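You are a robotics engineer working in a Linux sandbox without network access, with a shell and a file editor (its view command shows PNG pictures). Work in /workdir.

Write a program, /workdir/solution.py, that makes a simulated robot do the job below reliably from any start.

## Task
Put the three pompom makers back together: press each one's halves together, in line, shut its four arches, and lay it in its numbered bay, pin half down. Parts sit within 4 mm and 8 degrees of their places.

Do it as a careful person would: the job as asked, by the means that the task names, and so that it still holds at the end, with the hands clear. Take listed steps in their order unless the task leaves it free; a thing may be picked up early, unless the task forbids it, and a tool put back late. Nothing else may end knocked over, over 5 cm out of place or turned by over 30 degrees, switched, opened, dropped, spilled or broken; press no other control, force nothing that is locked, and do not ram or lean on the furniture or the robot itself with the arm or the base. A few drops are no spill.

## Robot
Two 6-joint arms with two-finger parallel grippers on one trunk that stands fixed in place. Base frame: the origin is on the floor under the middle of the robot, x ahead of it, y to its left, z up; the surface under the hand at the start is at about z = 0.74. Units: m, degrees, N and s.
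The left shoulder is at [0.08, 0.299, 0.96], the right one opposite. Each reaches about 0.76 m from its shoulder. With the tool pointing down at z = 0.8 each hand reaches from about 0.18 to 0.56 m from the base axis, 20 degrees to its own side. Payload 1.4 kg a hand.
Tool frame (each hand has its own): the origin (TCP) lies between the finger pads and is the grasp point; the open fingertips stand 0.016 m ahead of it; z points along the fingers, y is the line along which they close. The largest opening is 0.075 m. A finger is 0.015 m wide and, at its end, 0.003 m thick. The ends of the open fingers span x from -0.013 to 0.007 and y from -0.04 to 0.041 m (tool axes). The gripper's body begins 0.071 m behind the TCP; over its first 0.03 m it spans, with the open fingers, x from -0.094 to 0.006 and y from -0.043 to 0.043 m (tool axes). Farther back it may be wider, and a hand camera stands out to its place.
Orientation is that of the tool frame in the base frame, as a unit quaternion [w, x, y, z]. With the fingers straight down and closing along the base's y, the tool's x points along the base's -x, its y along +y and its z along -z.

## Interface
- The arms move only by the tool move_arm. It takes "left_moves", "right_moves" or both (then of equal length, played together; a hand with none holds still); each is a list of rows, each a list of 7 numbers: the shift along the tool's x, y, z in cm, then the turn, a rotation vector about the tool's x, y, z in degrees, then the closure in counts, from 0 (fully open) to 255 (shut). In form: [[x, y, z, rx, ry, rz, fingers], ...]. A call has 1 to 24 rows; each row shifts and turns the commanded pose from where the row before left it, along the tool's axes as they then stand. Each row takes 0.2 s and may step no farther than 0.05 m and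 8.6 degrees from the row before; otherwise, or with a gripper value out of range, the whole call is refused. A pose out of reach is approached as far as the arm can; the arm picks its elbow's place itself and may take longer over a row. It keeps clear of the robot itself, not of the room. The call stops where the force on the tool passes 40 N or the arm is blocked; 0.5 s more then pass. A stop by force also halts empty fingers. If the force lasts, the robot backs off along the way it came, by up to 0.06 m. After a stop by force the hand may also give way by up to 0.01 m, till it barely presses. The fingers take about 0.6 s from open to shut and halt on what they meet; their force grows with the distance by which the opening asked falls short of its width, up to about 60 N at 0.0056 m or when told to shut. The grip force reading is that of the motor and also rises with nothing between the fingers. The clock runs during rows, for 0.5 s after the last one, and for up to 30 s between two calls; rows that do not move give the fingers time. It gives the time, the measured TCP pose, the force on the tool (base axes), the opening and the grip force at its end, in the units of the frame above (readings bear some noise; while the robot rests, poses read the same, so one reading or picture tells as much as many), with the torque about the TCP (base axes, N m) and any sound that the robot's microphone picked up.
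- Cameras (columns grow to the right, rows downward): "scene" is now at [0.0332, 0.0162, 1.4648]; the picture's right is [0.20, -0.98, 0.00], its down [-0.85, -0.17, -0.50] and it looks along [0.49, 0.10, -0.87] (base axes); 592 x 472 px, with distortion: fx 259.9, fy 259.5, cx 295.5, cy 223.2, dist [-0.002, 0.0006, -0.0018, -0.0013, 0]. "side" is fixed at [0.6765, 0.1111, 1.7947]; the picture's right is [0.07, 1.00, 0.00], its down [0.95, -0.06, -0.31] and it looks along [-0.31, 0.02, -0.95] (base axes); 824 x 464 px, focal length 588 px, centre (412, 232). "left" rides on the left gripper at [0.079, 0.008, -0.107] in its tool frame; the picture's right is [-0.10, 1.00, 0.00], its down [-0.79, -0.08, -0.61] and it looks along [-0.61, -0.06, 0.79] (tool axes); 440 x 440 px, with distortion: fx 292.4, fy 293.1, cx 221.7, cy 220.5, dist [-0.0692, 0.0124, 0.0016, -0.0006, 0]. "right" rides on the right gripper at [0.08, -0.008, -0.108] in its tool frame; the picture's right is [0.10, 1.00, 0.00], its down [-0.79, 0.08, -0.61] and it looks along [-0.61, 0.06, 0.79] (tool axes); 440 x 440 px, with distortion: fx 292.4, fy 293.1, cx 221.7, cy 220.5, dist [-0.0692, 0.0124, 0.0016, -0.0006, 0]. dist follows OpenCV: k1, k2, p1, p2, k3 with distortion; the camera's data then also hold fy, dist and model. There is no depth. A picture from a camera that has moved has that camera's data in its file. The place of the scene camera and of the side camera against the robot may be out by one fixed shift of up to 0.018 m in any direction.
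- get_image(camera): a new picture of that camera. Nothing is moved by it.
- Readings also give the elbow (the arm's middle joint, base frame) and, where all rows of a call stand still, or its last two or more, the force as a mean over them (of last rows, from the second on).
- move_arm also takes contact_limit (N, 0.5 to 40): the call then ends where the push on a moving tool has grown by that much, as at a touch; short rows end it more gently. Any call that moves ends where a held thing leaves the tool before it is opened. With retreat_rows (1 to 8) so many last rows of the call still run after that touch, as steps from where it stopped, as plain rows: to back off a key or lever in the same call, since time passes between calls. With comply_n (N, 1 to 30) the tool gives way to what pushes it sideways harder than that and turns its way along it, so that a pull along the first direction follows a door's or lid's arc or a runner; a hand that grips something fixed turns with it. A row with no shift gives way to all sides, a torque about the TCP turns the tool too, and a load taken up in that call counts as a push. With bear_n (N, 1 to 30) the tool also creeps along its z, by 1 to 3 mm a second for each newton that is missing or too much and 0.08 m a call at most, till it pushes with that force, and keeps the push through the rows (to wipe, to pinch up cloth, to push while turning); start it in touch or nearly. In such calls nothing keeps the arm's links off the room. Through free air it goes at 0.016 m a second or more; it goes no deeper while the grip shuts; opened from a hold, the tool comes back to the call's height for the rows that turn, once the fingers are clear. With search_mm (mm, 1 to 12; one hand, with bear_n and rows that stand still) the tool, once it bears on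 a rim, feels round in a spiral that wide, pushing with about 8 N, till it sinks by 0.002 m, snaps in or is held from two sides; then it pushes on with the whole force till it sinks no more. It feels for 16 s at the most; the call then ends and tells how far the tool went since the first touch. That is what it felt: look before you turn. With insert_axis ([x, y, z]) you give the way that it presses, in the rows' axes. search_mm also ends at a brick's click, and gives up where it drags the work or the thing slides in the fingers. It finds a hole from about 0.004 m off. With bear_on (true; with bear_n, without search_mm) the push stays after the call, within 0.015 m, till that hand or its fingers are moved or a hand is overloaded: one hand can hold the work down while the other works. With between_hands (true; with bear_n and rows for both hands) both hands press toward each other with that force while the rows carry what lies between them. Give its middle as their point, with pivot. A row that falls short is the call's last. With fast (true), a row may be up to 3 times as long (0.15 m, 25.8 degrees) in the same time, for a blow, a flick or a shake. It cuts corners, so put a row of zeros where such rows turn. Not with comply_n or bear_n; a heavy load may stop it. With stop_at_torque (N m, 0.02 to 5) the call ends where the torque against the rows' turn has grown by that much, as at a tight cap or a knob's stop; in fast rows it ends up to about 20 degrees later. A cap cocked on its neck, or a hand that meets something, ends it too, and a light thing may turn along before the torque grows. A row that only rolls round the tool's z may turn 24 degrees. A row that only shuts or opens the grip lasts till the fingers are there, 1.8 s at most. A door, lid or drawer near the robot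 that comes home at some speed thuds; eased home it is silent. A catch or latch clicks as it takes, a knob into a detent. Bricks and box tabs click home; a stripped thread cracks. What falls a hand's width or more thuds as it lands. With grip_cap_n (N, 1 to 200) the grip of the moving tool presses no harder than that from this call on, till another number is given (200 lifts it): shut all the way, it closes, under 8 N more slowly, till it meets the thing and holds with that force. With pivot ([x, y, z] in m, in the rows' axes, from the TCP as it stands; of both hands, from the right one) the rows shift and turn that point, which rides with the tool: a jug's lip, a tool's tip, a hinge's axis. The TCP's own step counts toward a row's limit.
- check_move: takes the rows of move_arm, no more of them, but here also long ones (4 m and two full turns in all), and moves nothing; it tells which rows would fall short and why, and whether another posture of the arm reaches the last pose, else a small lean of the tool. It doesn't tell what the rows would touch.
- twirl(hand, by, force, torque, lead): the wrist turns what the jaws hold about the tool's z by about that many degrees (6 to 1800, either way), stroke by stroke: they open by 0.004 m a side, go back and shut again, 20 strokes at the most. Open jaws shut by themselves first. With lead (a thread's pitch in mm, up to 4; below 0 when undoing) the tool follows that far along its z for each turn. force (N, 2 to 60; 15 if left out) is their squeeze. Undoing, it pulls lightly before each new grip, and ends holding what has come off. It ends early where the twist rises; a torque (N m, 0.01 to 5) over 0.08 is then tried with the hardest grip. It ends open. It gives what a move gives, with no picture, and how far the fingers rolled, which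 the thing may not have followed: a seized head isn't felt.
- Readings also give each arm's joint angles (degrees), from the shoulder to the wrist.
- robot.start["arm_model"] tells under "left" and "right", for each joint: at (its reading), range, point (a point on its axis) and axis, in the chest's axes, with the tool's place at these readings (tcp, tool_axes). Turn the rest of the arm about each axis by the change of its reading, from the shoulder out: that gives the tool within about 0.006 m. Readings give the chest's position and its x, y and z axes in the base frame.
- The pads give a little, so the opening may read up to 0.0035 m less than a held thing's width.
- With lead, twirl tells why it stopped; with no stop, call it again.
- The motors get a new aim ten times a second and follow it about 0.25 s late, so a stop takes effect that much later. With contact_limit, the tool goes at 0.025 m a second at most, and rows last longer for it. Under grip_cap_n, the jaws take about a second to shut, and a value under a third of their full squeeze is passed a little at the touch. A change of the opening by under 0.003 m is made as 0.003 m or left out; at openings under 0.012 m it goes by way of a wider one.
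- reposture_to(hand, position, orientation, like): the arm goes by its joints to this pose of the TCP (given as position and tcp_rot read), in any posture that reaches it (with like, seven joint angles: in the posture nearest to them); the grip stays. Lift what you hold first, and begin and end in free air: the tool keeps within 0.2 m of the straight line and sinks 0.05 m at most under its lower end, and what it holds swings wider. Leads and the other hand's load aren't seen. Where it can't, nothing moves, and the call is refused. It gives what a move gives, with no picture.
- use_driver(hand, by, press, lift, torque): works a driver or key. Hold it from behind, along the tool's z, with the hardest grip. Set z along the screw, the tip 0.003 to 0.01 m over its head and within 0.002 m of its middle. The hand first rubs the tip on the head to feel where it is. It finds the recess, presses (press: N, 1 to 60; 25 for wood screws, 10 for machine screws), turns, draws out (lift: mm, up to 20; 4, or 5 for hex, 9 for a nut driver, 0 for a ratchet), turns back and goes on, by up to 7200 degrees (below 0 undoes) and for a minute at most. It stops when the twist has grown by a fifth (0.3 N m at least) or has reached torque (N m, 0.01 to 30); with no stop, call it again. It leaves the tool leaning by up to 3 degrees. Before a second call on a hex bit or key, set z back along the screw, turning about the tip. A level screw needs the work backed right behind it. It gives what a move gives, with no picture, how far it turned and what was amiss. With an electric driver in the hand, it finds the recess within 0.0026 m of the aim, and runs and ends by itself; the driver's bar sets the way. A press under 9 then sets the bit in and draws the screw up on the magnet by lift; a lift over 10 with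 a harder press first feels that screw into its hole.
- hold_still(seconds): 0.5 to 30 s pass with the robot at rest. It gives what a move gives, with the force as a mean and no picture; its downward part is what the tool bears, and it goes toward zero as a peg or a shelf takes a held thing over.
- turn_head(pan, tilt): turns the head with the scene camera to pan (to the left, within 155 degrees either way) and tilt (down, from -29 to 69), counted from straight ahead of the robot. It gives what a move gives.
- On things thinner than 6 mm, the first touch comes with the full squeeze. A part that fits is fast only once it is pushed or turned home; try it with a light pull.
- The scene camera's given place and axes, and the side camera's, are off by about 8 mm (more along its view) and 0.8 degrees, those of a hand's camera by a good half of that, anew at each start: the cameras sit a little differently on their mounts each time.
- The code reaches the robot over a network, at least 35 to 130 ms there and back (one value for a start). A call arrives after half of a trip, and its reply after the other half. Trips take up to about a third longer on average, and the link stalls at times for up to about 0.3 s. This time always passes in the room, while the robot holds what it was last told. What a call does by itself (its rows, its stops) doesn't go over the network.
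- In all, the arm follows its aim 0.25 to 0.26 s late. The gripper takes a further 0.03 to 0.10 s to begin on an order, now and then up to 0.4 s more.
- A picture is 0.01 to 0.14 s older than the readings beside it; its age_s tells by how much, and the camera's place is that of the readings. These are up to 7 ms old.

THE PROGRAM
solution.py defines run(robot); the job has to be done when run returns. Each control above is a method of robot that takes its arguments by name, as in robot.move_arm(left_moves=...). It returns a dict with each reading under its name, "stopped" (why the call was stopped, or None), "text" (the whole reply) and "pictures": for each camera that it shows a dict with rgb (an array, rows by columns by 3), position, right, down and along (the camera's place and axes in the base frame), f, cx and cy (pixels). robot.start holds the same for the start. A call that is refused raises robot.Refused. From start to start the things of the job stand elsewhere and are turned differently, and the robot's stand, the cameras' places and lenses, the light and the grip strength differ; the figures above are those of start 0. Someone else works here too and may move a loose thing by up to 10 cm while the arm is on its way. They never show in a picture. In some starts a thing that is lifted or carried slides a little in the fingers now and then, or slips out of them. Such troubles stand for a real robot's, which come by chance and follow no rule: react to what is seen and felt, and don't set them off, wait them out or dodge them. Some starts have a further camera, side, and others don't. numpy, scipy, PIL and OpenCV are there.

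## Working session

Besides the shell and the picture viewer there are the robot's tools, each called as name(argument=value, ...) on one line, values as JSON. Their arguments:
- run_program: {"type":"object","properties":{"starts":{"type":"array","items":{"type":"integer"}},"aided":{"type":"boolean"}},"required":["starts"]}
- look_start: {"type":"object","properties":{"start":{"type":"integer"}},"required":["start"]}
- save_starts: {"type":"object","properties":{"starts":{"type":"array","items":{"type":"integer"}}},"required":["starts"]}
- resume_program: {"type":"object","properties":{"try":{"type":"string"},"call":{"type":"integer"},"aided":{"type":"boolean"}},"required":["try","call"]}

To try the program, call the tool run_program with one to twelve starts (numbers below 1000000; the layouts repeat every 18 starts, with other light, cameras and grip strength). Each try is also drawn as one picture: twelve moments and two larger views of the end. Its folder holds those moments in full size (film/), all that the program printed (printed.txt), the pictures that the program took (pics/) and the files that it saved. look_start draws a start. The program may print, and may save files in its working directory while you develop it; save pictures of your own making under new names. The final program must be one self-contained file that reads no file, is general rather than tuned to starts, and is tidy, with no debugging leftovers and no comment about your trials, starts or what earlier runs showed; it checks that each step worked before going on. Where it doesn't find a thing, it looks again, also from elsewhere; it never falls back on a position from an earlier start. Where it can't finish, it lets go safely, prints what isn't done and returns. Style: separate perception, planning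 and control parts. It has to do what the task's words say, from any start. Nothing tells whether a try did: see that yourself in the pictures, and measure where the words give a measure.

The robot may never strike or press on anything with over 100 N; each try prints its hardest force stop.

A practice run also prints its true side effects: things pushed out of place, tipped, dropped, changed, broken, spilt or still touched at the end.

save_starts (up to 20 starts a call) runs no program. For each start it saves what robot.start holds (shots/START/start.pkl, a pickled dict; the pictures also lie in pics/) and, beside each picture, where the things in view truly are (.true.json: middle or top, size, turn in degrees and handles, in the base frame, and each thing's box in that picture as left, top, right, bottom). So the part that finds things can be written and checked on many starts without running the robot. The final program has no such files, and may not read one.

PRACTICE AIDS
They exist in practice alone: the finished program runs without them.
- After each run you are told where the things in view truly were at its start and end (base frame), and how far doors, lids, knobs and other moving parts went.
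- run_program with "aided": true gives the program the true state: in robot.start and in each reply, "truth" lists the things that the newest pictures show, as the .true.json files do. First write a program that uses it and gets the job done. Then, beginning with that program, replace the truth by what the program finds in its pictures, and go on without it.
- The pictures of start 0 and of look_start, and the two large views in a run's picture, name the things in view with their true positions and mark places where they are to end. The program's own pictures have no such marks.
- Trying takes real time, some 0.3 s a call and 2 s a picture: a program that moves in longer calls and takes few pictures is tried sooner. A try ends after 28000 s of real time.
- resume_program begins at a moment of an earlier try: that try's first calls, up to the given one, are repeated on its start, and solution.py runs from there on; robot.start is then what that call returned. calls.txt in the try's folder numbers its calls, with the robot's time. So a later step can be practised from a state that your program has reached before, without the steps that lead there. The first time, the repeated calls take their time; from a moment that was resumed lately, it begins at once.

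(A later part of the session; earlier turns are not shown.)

```bash
cd /workdir; cat src/2_fit.py
```

```text
# =============================================================================================
# Perception: fitting shapes to a picture
# =============================================================================================

OPPONENT = np.float32([[0.33, 0.33, 0.33], [1, 0, -1], [-0.5, 1, -0.5]])

# Schedules of a fit, stage by stage: pixel size, iterations, and whether light and shade count beside colour.
NEAR_BY_COLOUR = ((3, 6, False), (2, 4, False), (1, 10, True))
WIDE_BY_COLOUR = ((6, 6, False),) + NEAR_BY_COLOUR
FAR_BY_COLOUR = ((10, 6, False),) + WIDE_BY_COLOUR
NEAR_BY_SHADE = ((3, 4, True), (2, 3, True), (1, 10, True))
WIDE_BY_SHADE = ((6, 6, True), (3, 6, True), (2, 4, True), (1, 10, True))


def blur(image, sigma):
    return cv2.GaussianBlur(image, (0, 0), sigma)


def colour_traits(rgb):
    """Greenness, blueness and lightness; a change of light shifts them alike for all colours."""
    log = np.log(rgb + 8)
    return np.stack([log[..., 1] - log[..., 0], log[..., 2] - log[..., 1], log.mean(-1)], -1)


def redness_of(traits):
    return -traits[..., 0] - traits[..., 1]


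def filled_in(image, known, reach):
    """The image as carried over from its known pixels to all others."""
    known = known[..., None]
    return ((blur(image * known, reach) + 0.003 * blur(image * known, 10) + 1e-6 * image.mean((0, 1)))
            / (blur(known, reach) + 0.003 * blur(known, 10) + 1e-6)[..., None])


def camera_pose(picture):
    u, _, v = np.linalg.svd(np.array([picture["right"], picture["down"], picture["along"]], float).T)
    return pose(picture["position"], u @ v)


class View:
    """An undistorted picture with its camera and the pixels that are of use."""

    def __init__(self, picture, camera):
        self.camera = camera
        self.focal = np.array([picture["f"], picture.get("fy", picture["f"])])
        self.centre = np.array([picture["cx"], picture["cy"]])
        lens = np.array([[self.focal[0], 0, self.centre[0]], [0, self.focal[1], self.centre[1]], [0, 0, 1]])
        self.size = np.array(picture["rgb"].shape[1::-1])
        maps = cv2.initUndistortRectifyMap(lens, np.array(picture.get("dist", [0] * 5), float), None, lens,
                                           tuple(self.size), cv2.CV_32FC1)
        self.image = cv2.remap(np.float32(picture["rgb"]), *maps, cv2.INTER_CUBIC, None, cv2.BORDER_REPLICATE).clip(0, 255)
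        self.usable = cv2.remap(np.ones(self.image.shape[:2], np.float32), *maps, cv2.INTER_NEAREST)
        self.fingers, self.clear_of_fingers = [], np.ones_like(self.usable)
        self.board, self.traits = np.ones_like(self.usable), colour_traits(blur(self.image, 0.7))

    def project(self, points):
        local = apply(inverse(self.camera), points)
        depth = np.maximum(local[..., 2:], 1e-3)
        return local[..., :2] / depth * self.focal + self.centre, depth[..., 0]

    def hide(self, corners, mask=None):
        """Leaves out whatever lies behind the convex solid with these corners."""
        steps = np.linspace(0, 1, 6)[:, None, None, None]
        pixels, depth = self.project((corners[:, None] * steps + corners * (1 - steps)).reshape(-1, 3))
        if (depth > 0.015).sum() > 2:
            cv2.fillConvexPoly(self.usable if mask is None else mask, cv2.convexHull(np.int32(pixels[depth > 0.015])), 0)

    def mark_board(self, board):
        """Finds the pixels behind which the board lies, and takes all colours against the bare board nearby."""
        pixels = np.dstack(np.meshgrid(*map(np.arange, self.size)))
        rays = np.dstack([(pixels - self.centre) / self.focal, np.ones(pixels.shape[:2])]) @ self.camera[:3, :3].T
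        ground = self.camera[:3, 3] + rays * (BOARD_TOP - self.camera[2, 3]) / np.minimum(rays[..., 2:], -1e-3)
        inner = on_board(board, ground, 0.03) & (self.usable * self.clear_of_fingers > 0)
        if inner.sum() < 1000:
            return
        self.traits -= np.median(self.traits[inner], 0)
        redness = redness_of(self.traits)
        brown = np.uint8(on_board(board, ground, -0.03) & (redness > -0.16) & (cv2.dilate(redness, np.ones((7, 7))) < 0.2))
        _, patches = cv2.connectedComponents(cv2.morphologyEx(brown, cv2.MORPH_OPEN, np.ones((3, 3))))
        brown = np.isin(patches, patches[inner]) & (patches > 0)
        if brown.any():
            self.board = cv2.fillConvexPoly(np.zeros_like(self.usable), cv2.convexHull(cv2.findNonZero(np.uint8(brown))), 1)
            bare = np.float32(brown & (np.abs(self.traits) < (0.1, 0.08, 0.7)).all(2))
            self.traits -= blur(self.traits * bare[..., None], 20) / (blur(bare, 20) + 0.02)[..., None]

    def silhouette(self, faces, thickness=1):
        pixels, depth = self.project(faces)
        corners = np.int32(pixels[depth.min(1) > 0.02] * 8)
        return cv2.polylines(np.zeros_like(self.usable), list(corners), True, 1, thickness, shift=3)


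def rasterise(pixels, depth, width, height):
    """Index of the nearest triangle (-1 for none) and its inverse depth at each pixel."""
    def spans(first, count):
        return np.arange(count.sum()) - np.repeat(np.cumsum(count) - count - first, count)

    def safe(divisor):
        return np.where(np.abs(divisor) < 1e-9, 1e-9, divisor)

    def whole(values, limit):
        return np.clip(np.ceil(values), 0, limit).astype(int)

    top = whole(pixels[..., 1].min(1), height)
    rows = whole(pixels[..., 1].max(1), height) - top
    face, y = np.repeat(np.arange(len(pixels)), rows), spans(top, rows)
    a = pixels[face]
    b = np.roll(a, 1, 1)
    along = (y[:, None] - a[..., 1]) / safe(b[..., 1] - a[..., 1])
    crossing, x = (along >= 0) & (along <= 1), a[..., 0] + along * (b[..., 0] - a[..., 0])
    left = whole(np.where(crossing, x, 1e9).min(1), width)
    count = np.maximum(whole(np.where(crossing, x, -1e9).max(1), width) - left, 0)
    corners = np.dstack([pixels, 1 / depth])
    normal = np.cross(corners[:, 1] - corners[:, 0], corners[:, 2] - corners[:, 0])
    slope = -normal[:, :2] / safe(normal[:, 2:])
    offset = corners[:, 0, 2] - (slope * pixels[:, 0]).sum(1)
    x = spans(left, count)
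    nearness = np.repeat(offset[face] + slope[face, 1] * y, count) + np.repeat(slope[face, 0], count) * x
    keys = (np.clip(nearness, 0, 1e3) * 1e5).astype(np.int64) << 16 | np.repeat(face + 1, count)
    buffer = np.zeros(width * height, np.int64)
    np.maximum.at(buffer, np.repeat(y * width, count) + x, keys)
    buffer = buffer.reshape(height, width)
    return (buffer & 65535) - 1, (buffer >> 16) * 1e-5


class Patch:
    """The part of a view around some bodies, at a given pixel size."""

    def __init__(self, view, bodies, scale, shade):
        pixels, depth = view.project(np.concatenate([body.faces()[:, 0] for body in bodies]))
        pixels, margin = pixels[depth > 0.02], 10 + 4 * scale
        if not len(pixels):
            raise Setback("the thing is behind the camera")
        self.view, self.scale = view, scale
        self.corner = np.clip(pixels.min(0) - margin, 0, view.size).astype(int)
        self.width, self.height = (np.clip(pixels.max(0) + margin, 0, view.size).astype(int) - self.corner) // scale
        if min(self.width, self.height) < 4:
            raise Setback("the thing is out of view")
        window = np.s_[self.corner[1]:self.corner[1] + self.height * scale, self.corner[0]:self.corner[0] + self.width * scale]
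        image = view.image[window]
        self.image = blur(self.shrink(image if shade else 100 * (image + 8) / (image + 8).mean(2, keepdims=True)), 0.55 if scale == 1 else 0.9)
        self.usable = self.shrink(view.usable[window])
        self.softness = 0.8 if scale == 1 else 1.0
        board = blur(self.shrink(view.board[window]), self.softness)
        self.grounds = [ground for ground in (board, 1 - board) if ground.max() > 0.01]

    def shrink(self, image):
        return cv2.resize(image, (self.width, self.height), interpolation=cv2.INTER_AREA)


class Rendering:
    """Bodies drawn into a patch at twice its resolution, in the colours that the patch shows there."""

    def __init__(self, patch, bodies):
        self.patch, self.bodies = patch, bodies
        self._draw()
        self._paint()

    def _draw(self):
        patch, view = self.patch, self.patch.view
        faces = np.concatenate([body.faces() for body in self.bodies])
        normals = np.cross(faces[:, 1] - faces[:, 0], faces[:, 2] - faces[:, 0])
        pixels, depth = view.project(faces)
        facing = np.flatnonzero(((normals * (faces[:, 0] - view.camera[:3, 3])).sum(1) < -1e-14) & (depth.min(1) > 0.02))
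        samples = (pixels[facing] - patch.corner + 0.5) * 2 / patch.scale - 0.5
        ids, self.nearness = rasterise(samples, depth[facing], 2 * patch.width, 2 * patch.height)
        shown = np.bincount(ids.ravel() + 1, minlength=len(facing) + 1)[1:] > 0
        if shown.sum() < 10:
            raise Setback("the thing is out of view")
        self.ids = np.r_[0, np.cumsum(shown)][ids + 1]
        shown = facing[shown]
        self.centres = faces[shown].mean(1)
        self.normals = normals[shown] / np.linalg.norm(normals[shown], axis=1)[:, None]
        self.owner = np.repeat(np.arange(len(self.bodies)), [len(body.mesh.faces) for body in self.bodies])[shown]
        self.material = np.concatenate([body.mesh.material for body in self.bodies])[shown]
        self.link = np.concatenate([body.mesh.link for body in self.bodies])[shown]

    def _paint(self):
        """Faces of one material that lie near each other and face the same way share their colour."""
        patch, fine = self.patch, self.patch.scale == 1
        cover = blur(patch.shrink(np.float32(self.ids > 0)), patch.softness)
        bare = (cover < 0.04) * patch.usable
        self.background = sum(ground[..., None] * filled_in(patch.image, bare * (ground > 0.95), 2.0 if fine else 5.0)
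                              for ground in patch.grounds)
        rows, columns = np.nonzero(self.ids)
        face, pixel = self.ids[rows, columns] - 1, rows // 2 * patch.width + columns // 2
        gather = sparse.csr_matrix((patch.usable.ravel()[pixel] + np.float32(1e-4), (face, pixel)),
                                   shape=(len(self.centres), patch.width * patch.height))
        traits = np.float32(np.c_[self.normals / (0.3 if fine else 0.8), (self.centres - self.centres.mean(0)) / (0.015 if fine else 0.06)])
        kinds = self.material + 16 * self.owner
        share = []
        for kind in np.unique(kinds):
            own = np.flatnonzero(kinds == kind)
            norm = (traits[own] ** 2).sum(1) / 2
            likeness = np.exp(traits[own] @ traits[own].T - norm[:, None] - norm) + 1e-4
            share.append((own, likeness / (likeness @ np.asarray(gather[own].sum(1)))))
        self.colours, residual = np.zeros((len(self.centres) + 1, 3), np.float32), patch.image
        for _ in range(3):
            sums = gather @ residual.reshape(-1, 3)
            for own, weights in share:
                self.colours[own + 1] = (self.colours[own + 1] + weights @ sums[own]).clip(0, 255)
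            self.image = blur(patch.shrink(self.colours[self.ids]), patch.softness) + (1 - cover)[..., None] * self.background
            residual = patch.image - self.image

    def zone(self, chosen):
        """How far each usable pixel is covered by the chosen faces."""
        return self.patch.shrink(np.float32(np.r_[False, chosen][self.ids])) * self.patch.usable

    def sensitivity(self, count):
        """Change of each pixel's opponent colours with each freedom of the first bodies."""
        patch, view = self.patch, self.patch.view
        rates = []
        for index, body in enumerate(self.bodies[:count]):
            rates.append(body.motion(self.centres, self.link) * (self.owner == index)[:, None, None])
        rates = np.concatenate(rates, 1) @ view.camera[:3, :3]
        local = apply(inverse(view.camera), self.centres)[:, None]
        flow = np.float32((rates[..., :2] - rates[..., 2:] * local[..., :2] / local[..., 2:]) / local[..., 2:] * view.focal / patch.scale)
        total = 0
        for axis, (down, right) in enumerate(((0, 1), (1, 0))):
            y, x = np.nonzero(self.ids[:2 * patch.height - down, :2 * patch.width - right] != self.ids[down:, right:])
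            a, b, behind = self.ids[y, x], self.ids[y + down, x + right], self.background[y // 2, x // 2]
            step = np.where(a[:, None] > 0, self.colours[a], behind) - np.where(b[:, None] > 0, self.colours[b], behind)
            front = np.where(self.nearness[y, x] > self.nearness[y + down, x + right], a, b) - 1
            change = flow[front, :, axis, None] * (step @ OPPONENT.T)[:, None] / 4
            pixel = np.r_[y // 2 * patch.width + x // 2, (y + down) // 2 * patch.width + (x + right) // 2]
            spread = sparse.csr_matrix((np.ones(len(pixel), np.float32), (pixel, np.tile(np.arange(len(a)), 2))),
                                       shape=(patch.width * patch.height, len(a)))
            total = total + spread @ change.reshape(len(a), flow.shape[1] * 3)
        total = blur(total.reshape(patch.height, patch.width, -1), patch.softness)
        return total.reshape(patch.width * patch.height, -1, 3), flow

    def agreement(self, owner):
        """Share of the picture's fine structure around a body that the rendering explains."""
        near = (blur(self.zone(self.owner == owner), 1.5) > 0.08) & (blur(self.patch.usable, 1.5) > 0.9)
        seen, drawn = (((image - blur(image, 2.5)) @ OPPONENT.T)[near] for image in (blur(self.patch.image, 0.7), blur(self.image, 0.7)))
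        return float((seen * drawn).sum() / np.sqrt((seen ** 2).sum() * (drawn ** 2).sum() + 1e-9))


@dataclass
class Fit:
    body: Body
    covariance: np.ndarray
    agreement: float


def freedom(body, slide=0.015, rise=0.015, tilt=0.08, spin=0.08, swing=0.2):
    """How far a body and its arches may be from a guess."""
    return np.r_[slide, slide, rise, tilt, tilt, spin, [swing] * len(body.angles)]


def fit_bodies(view, guesses, still=(), stages=WIDE_BY_SHADE, freedoms=None):
    """Moves the guessed bodies, as far as their freedoms allow, till their rendering matches the view."""
    freedoms = freedoms or [freedom(body) for body in guesses]
    stiffness, ends = np.concatenate(freedoms) ** -2.0, np.cumsum([len(f) for f in freedoms])
    bodies = list(guesses)
    for scale, iterations, shade in stages:
        patch = Patch(view, bodies, scale, shade)
        for _ in range(iterations):
            drawn = Rendering(patch, bodies + list(still) + view.fingers)
            slopes, flow = drawn.sensitivity(len(bodies))
            residual = (patch.image - drawn.image) @ OPPONENT.T
            if scale == 1:
                residual -= 0.8 * blur(residual, 4)
            active = np.flatnonzero(blur(drawn.zone(drawn.owner < len(bodies)), 1.3) * patch.usable > 0.02)
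            if len(active) < 20:
                raise Setback("the thing is hidden")
            gain = 1 / (blur(np.maximum(patch.image, drawn.image).mean(2), 2).ravel()[active] + 40)
            misfit = ((residual.reshape(-1, 3)[active] * gain[:, None]) ** 2).sum(1)
            noise = np.percentile(misfit, 75) + 1e-6
            weight = gain * np.sqrt(patch.usable.ravel()[active] / (1 + misfit / (noise * (6 if scale == 1 else 20))) / (10 * noise))
            rows = np.float64(slopes[active] * weight[:, None, None]).transpose(1, 0, 2).reshape(len(stiffness), -1)
            strayed = np.concatenate([body.change_from(guess) for body, guess in zip(bodies, guesses)])
            covariance = np.linalg.inv(rows @ rows.T + np.diag(stiffness))
            step = 1.4 * covariance @ (rows @ (residual.reshape(-1, 3)[active] * weight[:, None]).ravel() - stiffness * strayed)
            bodies = [body.changed(change) for body, change in zip(bodies, np.split(step, ends))]
            moved = np.linalg.norm(np.einsum("fpa,p->fa", flow, step), axis=1)[drawn.owner < len(bodies)]
            if np.sqrt(np.mean(moved ** 2)) < (0.03 if scale == 1 else 0.06):
                break
    return [Fit(body, covariance[end - len(free):end, end - len(free):end], drawn.agreement(index))
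            for index, (body, free, end) in enumerate(zip(bodies, freedoms, ends))]


def best_fits(view, guesses, freedoms, schedules, still=(), enough=0.75):
    """Tries one schedule of pixel sizes after another till the first body fits well."""
    tried = []
    for stages in schedules:
        tried.append(fit_bodies(view, guesses, still, stages, freedoms))
        if tried[-1][0].agreement > enough or any(np.abs(tried[-1][0].body.change_from(fits[0].body)).max() < 3e-3 for fits in tried[:-1]):
            break
    return max(tried, key=lambda fits: fits[0].agreement)
```

```bash
cd /workdir; cat src/3_find.py src/4_calib.py
```

```text
# =============================================================================================
# Perception: finding things by their colour and outline
# =============================================================================================

CELL = 2 * MM
YAW_STEP = 5 * DEG
ARCH_COLOUR = {38: "white", 48: "teal", 58: "blue"}


def colours_in(view):
    """How far each pixel has each colour; off the board, white and grey tell nothing."""
    green, blue, light = np.moveaxis(view.traits, 2, 0)
    colours = {"blue": ramp(blue, 0.35, 0.7), "wood": ramp(blue, -0.05, -0.14)}
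    colours["teal"] = ramp(green, 0.4, 0.75) * (1 - colours["blue"])
    dull = 1 - colours["blue"] - colours["teal"]
    plain = ramp(green + blue + 0.2 * light.clip(0), 0.1, 0.3) * dull * view.board
    return colours | {"white": plain * ramp(light, -0.05, 0.3), "grey": plain * ramp(light, 0.3, 0.05), "plain": plain,
                      "brown": ramp(green + blue + 0.2 * light.clip(0), 0.12, 0.05) * view.board, "table": dull * (1 - view.board)}


def rectangle(x, y, half_x, half_y):
    return np.array([[[x - half_x, y - half_y], [x + half_x, y - half_y], [x + half_x, y + half_y], [x - half_x, y + half_y]]])


def stencil(outlines, yaw, reach):
    """The area of these flat polygons, turned by yaw, on a grid of cells around their origin."""
    cells = int(reach / CELL)
    mask = np.zeros((2 * cells + 1, 2 * cells + 1), np.uint8)
    for outline in (outlines @ rotation((0, 0, yaw))[:2, :2].T / CELL + cells)[..., ::-1]:
        cv2.fillConvexPoly(mask, np.int32(outline * 16), 1, shift=4)
    return mask


def contrast_kernel(mask):
    """Mean inside the mask's edge less the mean in a band around it."""
    away, within = (cv2.distanceTransform(area, cv2.DIST_L2, 3) for area in (1 - mask, mask))
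    inside, band = (within > 0) & (within < 12), (away > 1.5) & (away < 6)
    return np.float32(inside / inside.sum() - band / band.sum())


def response(evidence, kernel):
    return cv2.filter2D(evidence, -1, kernel, borderType=cv2.BORDER_CONSTANT)


def peaks(score, count):
    score = score.copy()
    for _ in range(count):
        cell = np.unravel_index(np.argmax(score), score.shape)
        yield float(score[cell]), cell
        cv2.circle(score, (int(cell[1]), int(cell[0])), int(0.025 / CELL), -9, -1)


@lru_cache(None)
def part_kernels(size):
    """Kernels for the hub at each yaw and for an arch, about its hinge, at each direction."""
    mesh = part_mesh(size, "pin")
    upward = np.cross(mesh.faces[:, 1] - mesh.faces[:, 0], mesh.faces[:, 2] - mesh.faces[:, 0])[:, 2] > 1e-10
    hub, arch = mesh.faces[upward & (mesh.link == 0), :, :2], mesh.faces[upward & (mesh.link == 1), :, :2] - mesh.hinges[0, :2]
    reach = hinge_reach(size)
    return ([contrast_kernel(stencil(hub, yaw, reach + 0.02)) for yaw in np.arange(0, np.pi, YAW_STEP)],
            [contrast_kernel(stencil(arch, yaw, 2 * reach + 0.025)) for yaw in np.arange(0, 2 * np.pi, YAW_STEP)])


def grid(low, high, height):
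    xs, ys = (np.arange(a, b, CELL) for a, b in zip(low, high))
    return np.stack(np.meshgrid(xs, ys, [height], indexing="ij"), -1)[:, :, 0]


def laid_flat(view, layers, points):
    """Layers of the view at a grid of points, and how sharply each point is seen (0 for not at all)."""
    pixels, depth = view.project(points)
    pixels = np.float32(pixels.clip(-9, 9999))
    softening = max(0.3, 0.4 * CELL * view.focal[0] / max(np.median(depth), 0.3))
    seen = np.uint8(cv2.remap(view.usable * view.clear_of_fingers, pixels, None, cv2.INTER_NEAREST) * (depth > 0.02))
    sharpness = ramp(cv2.distanceTransform(seen, cv2.DIST_L2, 3), 1, 20) * np.maximum(depth, 0.02) ** -3.0
    return [cv2.remap(blur(layer, softening), pixels, None, cv2.INTER_LINEAR) for layer in layers], np.float32(sharpness)


def find_board(view):
    """Score and pose of the brown work board."""
    points = grid((0.1, -0.85), (0.9, 0.85), BOARD_TOP)
    (redness,), sharpness = laid_flat(view, [redness_of(view.traits)], points)
    brown = ramp(redness, *np.percentile(redness[sharpness > 0], (30, 90))) * (sharpness > 0)
    found = []
    for yaw in np.arange(-10, 11, 2) * DEG:
        (score, cell), = peaks(response(brown, contrast_kernel(stencil(rectangle(0, 0, *BOARD_HALF), yaw, 0.49))), 1)
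        found.append((score, level(*points[cell], yaw)))
    return max(found, key=lambda entry: entry[0])


class TopView:
    """Views laid flat at some height and merged, as evidence for each colour; known faces are left out."""

    def __init__(self, views, board, height, known=np.zeros((0, 3, 3))):
        self.points = grid(board[:2, 3] - BOARD_HALF - 0.14, board[:2, 3] + BOARD_HALF + 0.14, BOARD_TOP + height)
        self.known, self.off_limits = known, ~on_board(board, self.points, -0.035)
        names, total, self.sharpness = ("white", "teal", "blue", "grey", "wood"), 0, {}
        for view in views:
            colours, unknown = colours_in(view), 1 - view.silhouette(known, 3)
            layers, self.sharpness[view] = laid_flat(view, [colours[name] * unknown for name in names], self.points)
            total = total + np.array(layers) * self.sharpness[view] ** 4
        self.colours = dict(zip(names, total / (sum(sharpness ** 4 for sharpness in self.sharpness.values()) + 1e-6)))

    def rule_out_behind(self, holder):
        local = apply(inverse(holder), self.points)
        self.off_limits |= (local[..., 0] > HOLDER_HALF[0] - 0.02) & (np.abs(local[..., 1]) < HOLDER_HALF[1] + 0.01)

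    def best_views(self, body):
        cells = np.rint((body.faces()[::20, 0, :2] - self.points[0, 0, :2]) / CELL).astype(int)
        cells = tuple(cells.clip(0, np.subtract(self.points.shape[:2], 1)).T)
        merit = {view: np.mean(sharpness[cells] ** 0.2) for view, sharpness in self.sharpness.items()}
        return sorted((view for view in merit if merit[view] >= 0.7 * max(merit.values())), key=merit.get, reverse=True)

    def find_parts(self, size, count, openings=(WIDE_OPEN,)):
        """The best places for a half or a maker: (score, x, y, yaw, arch angles)."""
        hubs, arches = part_kernels(size)
        margin = int(hinge_reach(size) / CELL) + 2
        arches = [np.pad(response(self.colours[ARCH_COLOUR[size]], kernel), margin) for kernel in arches]
        rows, columns = self.points.shape[:2]

        def swings(index, end, cells=np.s_[:, :]):
            row, column = np.rint(polar(hinge_reach(size) / CELL, index * YAW_STEP + end * np.pi)).astype(int) + margin
            directions = np.rint(index + (np.array(openings) + end * np.pi) / YAW_STEP).astype(int) % len(arches)
            return np.array([arches[d][row:row + rows, column:column + columns][cells] for d in directions])

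        scores = []
        for index, kernel in enumerate(hubs):
            hub, arms = response(self.colours["grey"], kernel), swings(index, 0).max(0) + swings(index, 1).max(0)
            scores.append((hub + arms + np.minimum(hub, arms)) / 4)
        found = []
        for score, cell in peaks(np.max(scores, 0) - self.off_limits, count):
            index = int(np.argmax([layer[cell] for layer in scores]))
            angles = [openings[np.argmax(swings(index, end, cell))] for end in (0, 1)]
            found.append((score, *self.points[cell][:2], index * YAW_STEP, angles))
        return found

    def find_holder(self):
        """The likeliest pose of the holder, by its wood and its three labels."""
        shapes = [("wood", rectangle(0, 0, *HOLDER_HALF), 1 / 2)]
        shapes += [(ARCH_COLOUR[size], rectangle(-0.0565, BAY_PLACE[size][1], 0.009, 0.018), 1 / 6) for size in SIZES]
        found = []
        for yaw in np.arange(-60 * DEG, 61 * DEG, YAW_STEP):
            (score, cell), = peaks(sum(weight * response(self.colours[colour], contrast_kernel(stencil(outline, yaw, 0.145)))
                                       for colour, outline, weight in shapes) - self.off_limits, 1)
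            found.append((score, level(*self.points[cell][:2], BOARD_TOP, yaw)))
        return max(found, key=lambda entry: entry[0])[1]


# =============================================================================================
# Perception: telling what a thing is
# =============================================================================================

ANY_OPENING = tuple(np.arange(0, 171, 10) * DEG)


@dataclass
class Sighting:
    name: tuple
    view: View
    fit: Fit


class ColourEvidence:
    """Where a view shows the colour of one size's arches, and where what they lie on; other things' faces are left out."""

    def __init__(self, view, size, others):
        colours, colour = colours_in(view), ARCH_COLOUR[size]
        self.view, self.weight = view, view.usable * view.clear_of_fingers * (1 - view.silhouette(others, 3))
        self.alike = colours["plain"] + colours["table"] if colour == "white" else colours[colour]
        self.grey = colours["plain"] + colours["table"] - ramp(view.traits[..., 2], 0.25, 0.5)
        self.vote = ((self.alike - colours["brown"] - colours["table"]) * self.weight).ravel()

    def bears_out(self, body):
        """Whether the hub is grey and the arches have their colour."""
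        faces, arches = body.faces(), body.mesh.link > 0
        hub = self.view.silhouette(faces[~arches]) * self.weight
        rest = self.view.silhouette(faces[arches]) * self.weight * (1 - hub)
        return np.average(self.grey, weights=hub + 1e-6) > 0.4 and np.average(self.alike, weights=rest + 1e-6) > 0.2

    def likeliest_angles(self, body):
        """The angles at which the arches best cover their colour, found for one end after the other."""
        def area(faces, chosen):
            return self.view.silhouette(faces[chosen]).ravel() > 0

        angles, swung = body.angles.copy(), [Body(body.mesh, body.pose, 0 * body.angles + angle).faces() for angle in ANY_OPENING]
        liking = np.r_[0.15, 0.03, np.zeros(len(swung) - 2), 0.04]      # for as it is, shut and wide open
        for end in (0, 1):
            faces, links = Body(body.mesh, body.pose, angles).faces(), np.arange(end, len(angles), 2) + 1
            areas = np.array([[area(option, body.mesh.link == link) for option in (faces, *swung)] for link in links])
            shown = np.flatnonzero(areas.any((0, 1)) & ~area(faces, ~np.isin(body.mesh.link, links)))
            (lower, upper), vote = np.float32(areas[..., shown])[[0, -1]], self.vote[shown]
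            score = ((lower @ vote)[:, None] + upper @ vote - (lower * vote) @ upper.T) / (lower.sum(1).max() + 1)
            score += liking[:, None] + liking + np.eye(len(liking)) * (9 if len(links) == 1 else 0.03)
            for link, choice in zip(links, np.unravel_index(np.argmax(score), score.shape)):
                angles[link - 1] = (body.angles[link - 1], *ANY_OPENING)[choice]
        return angles

    def corrected(self, fit):
        """The fit, made anew if an arch stands quite elsewhere."""
        angles = self.likeliest_angles(fit.body) if fit.agreement > 0.5 else fit.body.angles
        if np.abs(angles - fit.body.angles).max() < 12 * DEG:
            return fit
        guess = Body(fit.body.mesh, fit.body.pose, angles)
        anew, = best_fits(self.view, [guess], [freedom(guess, 6 * MM, 6 * MM, 0.04, swing=0.1)], (NEAR_BY_COLOUR, NEAR_BY_SHADE))
        return anew if anew.agreement > fit.agreement - 0.02 else fit


def convincing(fit, name):
    return fit.agreement > (0.4 if name == HOLDER else 0.62)


def sight(top, name, guess, still=(), **limits):
    """A sighting of the named thing close to a guess, or None; in doubt, a second view is asked."""
    sightings = []
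    for view in top.best_views(guess)[:2]:
        try:
            schedules = [NEAR_BY_SHADE, NEAR_BY_COLOUR] + [WIDE_BY_COLOUR] * (name == HOLDER)
            fit, = best_fits(view, [guess], [freedom(guess, **limits)], schedules, still, 0.86)
            evidence = name != HOLDER and ColourEvidence(view, name[0], top.known)
            fit = evidence.corrected(fit) if evidence and not still else fit
        except Setback:
            continue
        sunk = abs(fit.body.change_from(guess)[2]) > 1.2 * limits["rise"] + 2 * MM
        if convincing(fit, name) and not sunk and (not evidence or evidence.bears_out(fit.body)):
            sightings.append(Sighting(name, view, fit))
        if sightings and fit.agreement > 0.8 or fit.agreement < 0.5:
            break
    return best_of(sightings)


def best_of(sightings):
    return max(filter(None, sightings), key=lambda sighting: sighting.fit.agreement, default=None)


def recognise_parts(top, size, kinds, openings, taken):
    """At each likely place that is not taken, the kind of part that fits best."""
    for score, x, y, yaw, angles in top.find_parts(size, 6, openings):
        guesses = {kind: Body(part_mesh(size, kind), level(x, y, BOARD_TOP + REST[kind], yaw), angles * (1 + (kind == "maker")))
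                   for kind in kinds}
        if score > 0.14 and all(np.hypot(x - place[0, 3], y - place[1, 3]) > 0.03 for place in taken):
            yield best_of(sight(top, (size, kind), guess, slide=0.01, rise=0.008, tilt=0.05, swing=0.08) for kind, guess in guesses.items())

# =============================================================================================
# Calibration: where the hands and their cameras truly are
# =============================================================================================

MOVING_JOINTS = [0, 1, 3, 4, 5, 6]
EASY_POSTURE = np.array([0, 20, 90, 60, 90, 0]) * DEG


class ArmModel:
    """Kinematics of one arm, as read and as corrected by the errors estimated so far."""

    OFFSETS, GAINS, BASE, CAMERA = slice(0, 6), slice(6, 12), slice(12, 18), slice(18, 24)
    SPREAD = np.r_[np.array([1.5, 2, 2, 4, 2.5, 2.5]) * DEG, [0.002, 0.008, 0.008, 0.01, 0.005, 0.003],
                   [0.015] * 3, [0.5 * DEG] * 3, [0.005] * 3, [0.5 * DEG] * 3]

    def __init__(self, start, side):
        model = start["arm_model"][side]
        chest = pose(start["chest position"], np.array(start["chest axes"]).T)
        self.rest = np.array(model["at"])[MOVING_JOINTS] * DEG
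        self.limits = np.array(model["range"])[MOVING_JOINTS] * DEG
        self.points = apply(chest, np.array(model["point"])[MOVING_JOINTS])
        self.axes = np.array(model["axis"])[MOVING_JOINTS] @ chest[:3, :3].T
        self.axes /= np.linalg.norm(self.axes, axis=1)[:, None]
        self.tool_at_rest = chest @ pose(model["tcp"], Rotation.from_matrix(np.array(model["tool_axes"]).T).as_matrix())
        self.twists = np.zeros((6, 4, 4))
        self.twists[:, :3, :3], self.twists[:, :3, 3] = np.cross(np.eye(3), self.axes[:, None]), np.cross(self.points, self.axes)
        self.errors = np.zeros(len(self.SPREAD))
        self.given_mount = inverse(self.tool(self.rest, False)) @ camera_pose(start["pictures"][side])

    def forward(self, joints, true=True):
        """Pose of the tool and its rates of change with the joints, for one posture or many."""
        errors = self.errors * true
        swings = (joints - self.rest + errors[self.OFFSETS] + errors[self.GAINS] * (joints - EASY_POSTURE))[..., None, None]
        steps = np.eye(4) + np.sin(swings) * self.twists + (1 - np.cos(swings)) * (self.twists @ self.twists)
        links = [displaced(pose(self.points[0]), errors[self.BASE]) @ pose(-self.points[0])]
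        for joint in range(6):
            links.append(links[-1] @ steps[..., joint, :, :])
        tool, links = links[-1] @ self.tool_at_rest, np.stack(links[1:], -3)
        axes = (links[..., :3, :3] @ self.axes[..., None])[..., 0]
        levers = tool[..., None, :3, 3] - (links[..., :3, :3] @ self.points[..., None])[..., 0] - links[..., :3, 3]
        return tool, np.concatenate([np.cross(axes, levers), axes], -1).swapaxes(-1, -2)

    def tool(self, joints, true=True):
        return self.forward(joints, true)[0]

    def solve(self, goals, seeds, within=2e-5, rounds=25):
        """Joints for many tool poses, and which of them are reached."""
        joints, pending = np.array(seeds, float), np.arange(len(goals))
        for _ in range(rounds):
            if not len(pending):
                break
            tools, rates = self.forward(joints[pending])
            errors = difference(tools, goals[pending])
            far = np.abs(errors).max(1) > within
            pending, rates, errors = pending[far], rates[far], errors[far, :, None]
            steps = np.linalg.solve(rates.swapaxes(1, 2) @ rates + 1e-5 * np.eye(6), rates.swapaxes(1, 2) @ errors)[..., 0]
            steps *= np.minimum(1, 0.5 / np.abs(steps).max(1, keepdims=True))
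            joints[pending] = np.clip(joints[pending] + steps, *self.limits.T)
        return joints, ~np.isin(np.arange(len(goals)), pending)

    def posture(self, goals):
        """A first guess of the joints for these tool poses."""
        outward = goals[:, :2, 3] - 0.2 * goals[:, :2, 2] - self.points[0, :2]
        bearing = np.arctan2(outward[:, 1], outward[:, 0])
        seeds = np.tile(EASY_POSTURE, (len(goals), 1))
        seeds[:, 0] = bearing * self.axes[0, 2]
        seeds[:, 5] = wrap(bearing - heading_of(goals)) * (self.axes[5] @ self.tool_at_rest[:3, 2])
        return seeds

    def reach(self, goal, seed=None):
        """Joints for one tool pose."""
        joints, reached = self.solve(goal[None], self.posture(goal[None]) if seed is None else [seed])
        if not reached[0]:
            raise Setback("a place is out of reach")
        return joints[0]

    def ease(self, joints):
        """How far the joints are from their limits and the elbow from stretched."""
        spare = np.minimum(joints - self.limits[:, 0], self.limits[:, 1] - joints).min(-1)
        return np.minimum(spare, (joints[..., 2] - 25 * DEG) / 2)

    def mount(self):
        return displaced(self.given_mount, self.errors[self.CAMERA])

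    def camera(self, joints):
        return self.tool(joints) @ self.mount()

    def sensitivity(self, joints, point):
        """How a point fixed to the camera shifts and turns with each error."""
        def about(centre):
            return np.block([[np.eye(3), np.cross(np.eye(3), point - centre).T], [np.zeros((3, 3)), np.eye(3)]])

        tool, rates = self.forward(joints)
        rates = about(tool[:3, 3]) @ rates
        return np.c_[rates, rates * (joints - EASY_POSTURE), about(self.points[0]),
                     about(apply(tool, self.mount()[:3, 3])) @ np.kron(np.eye(2), tool[:3, :3])]


@dataclass(eq=False)
class Landmark:
    """The level pose of a thing for as long as it lies still."""
    pose: np.ndarray


@dataclass
class Record:
    """A sighting of a landmark; whitening scales its misfit by its noise, the three parts that tell of the level first."""
    arm: ArmModel
    joints: np.ndarray
    in_camera: np.ndarray
    landmark: Landmark
    whitening: np.ndarray


class Calibration:
    """Fits both arms' errors to the latest sightings of things that lie level on the board; stray sightings count little."""

    PLAY = np.r_[1.2 * MM, 1.2 * MM, 0.8 * MM, [0.45 * DEG] * 3]
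    LEVEL_FIRST, FREE = [2, 3, 4, 0, 1, 5], [0, 1, 5]
    MEMORY = 80

    def __init__(self, arms):
        self.arms, self.landmarks, self.records, self.tips = list(arms), {}, [], {}

    def forget(self, name):
        self.landmarks.pop(name, None)

    def see_fingers(self, arm, tip_in_camera):
        """Takes in where the camera sees the point between the fingertips."""
        self.tips[arm] = tip_in_camera

    def see_lying(self, arm, joints, name, in_camera, fit, height):
        """Takes in a sighting of a thing that should lie level with its origin at this height."""
        seen = arm.camera(joints) @ in_camera
        place, known = level(*seen[:2, 3], height, yaw_of(seen)), self.landmarks.get(name)
        if not known or distance(known.pose, place) > 0.08 or abs(wrap(yaw_of(known.pose) - yaw_of(place))) > 20 * DEG:
            self.landmarks[name] = Landmark(place)
        ray = np.r_[(seen - arm.camera(joints))[:3, 3], 0, 0, 0]
        noise = 4 * fit.covariance[:6, :6] + np.diag(self.PLAY ** 2) + np.outer(ray, ray) * 0.005 ** 2
        noise *= np.interp(fit.agreement, (0.6, 0.85), (3, 1)) ** 2
        order = np.eye(6)[self.LEVEL_FIRST]
        whitening = np.linalg.solve(np.linalg.cholesky(order @ noise @ order.T), order)
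        self.records = self.records[1 - self.MEMORY:] + [Record(arm, joints, in_camera, self.landmarks[name], whitening)]

    def _slot(self, arm):
        return self.arms.index(arm) * len(arm.SPREAD) + np.arange(len(arm.SPREAD))

    def _firm_equations(self, count):
        """Misfits and their rates of change for what is never in doubt: errors are small, and the fingertips are on the tool."""
        spread = np.tile(ArmModel.SPREAD, len(self.arms))
        misfits, rates = [np.concatenate([arm.errors for arm in self.arms]) / spread], [np.eye(len(spread), count) / spread[:, None]]
        for arm, tip in self.tips.items():
            mount, rate = arm.mount(), np.zeros((3, count))
            rate[:, self._slot(arm)[arm.CAMERA]] = np.c_[np.eye(3), np.cross(np.eye(3), mount[:3, :3] @ tip).T]
            misfits.append((apply(mount, tip) - (0, 0, TIP)) / (0.4 * MM))
            rates.append(rate / (0.4 * MM))
        return np.concatenate(misfits), np.concatenate(rates)

    def _sighting_equations(self, slots, count):
        misfits, rates = np.zeros((len(self.records), 6)), np.zeros((len(self.records), 6, count))
        for record, misfit, rate in zip(self.records, misfits, rates):
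            seen = record.arm.camera(record.joints) @ record.in_camera
            misfit[:] = record.whitening @ difference(record.landmark.pose, seen)
            rate[:, self._slot(record.arm)] = record.whitening @ record.arm.sensitivity(record.joints, seen[:3, 3])
            rate[:, slots[record.landmark]] = -record.whitening[:, self.FREE]
        return misfits, rates

    def solve(self):
        """Least squares, reweighted first mildly and then sharply against sightings that disagree; the latest count most."""
        landmarks, first = dict.fromkeys(record.landmark for record in self.records), len(self.arms) * len(ArmModel.SPREAD)
        slots = {landmark: first + 3 * index + np.arange(3) for index, landmark in enumerate(landmarks)}
        count, freshness = first + 3 * len(slots), 0.5 + 0.5 * 0.8 ** np.arange(len(self.records))[::-1, None]
        weights = np.ones((len(self.records), 6))
        for sharpness in (0.5, 1):
            firm, firm_rates = self._firm_equations(count)
            misfits, rates = self._sighting_equations(slots, count)
            for _ in range(10):
                roots = np.sqrt(weights * freshness)
                rows = np.r_[firm_rates, (rates * roots[..., None]).reshape(-1, count)]
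                change = -np.linalg.solve(rows.T @ rows, rows.T @ np.r_[firm, (misfits * roots).ravel()])
                left = np.cumsum((misfits + rates @ change) ** 2, 1)[:, [2, 2, 2, 5, 5, 5]]
                weights = (1 + left / 9) ** -sharpness
            for arm in self.arms:
                arm.errors = arm.errors + change[self._slot(arm)]
            for landmark, slot in slots.items():
                landmark.pose = displaced(landmark.pose, change[slot] @ np.eye(6)[self.FREE])
```

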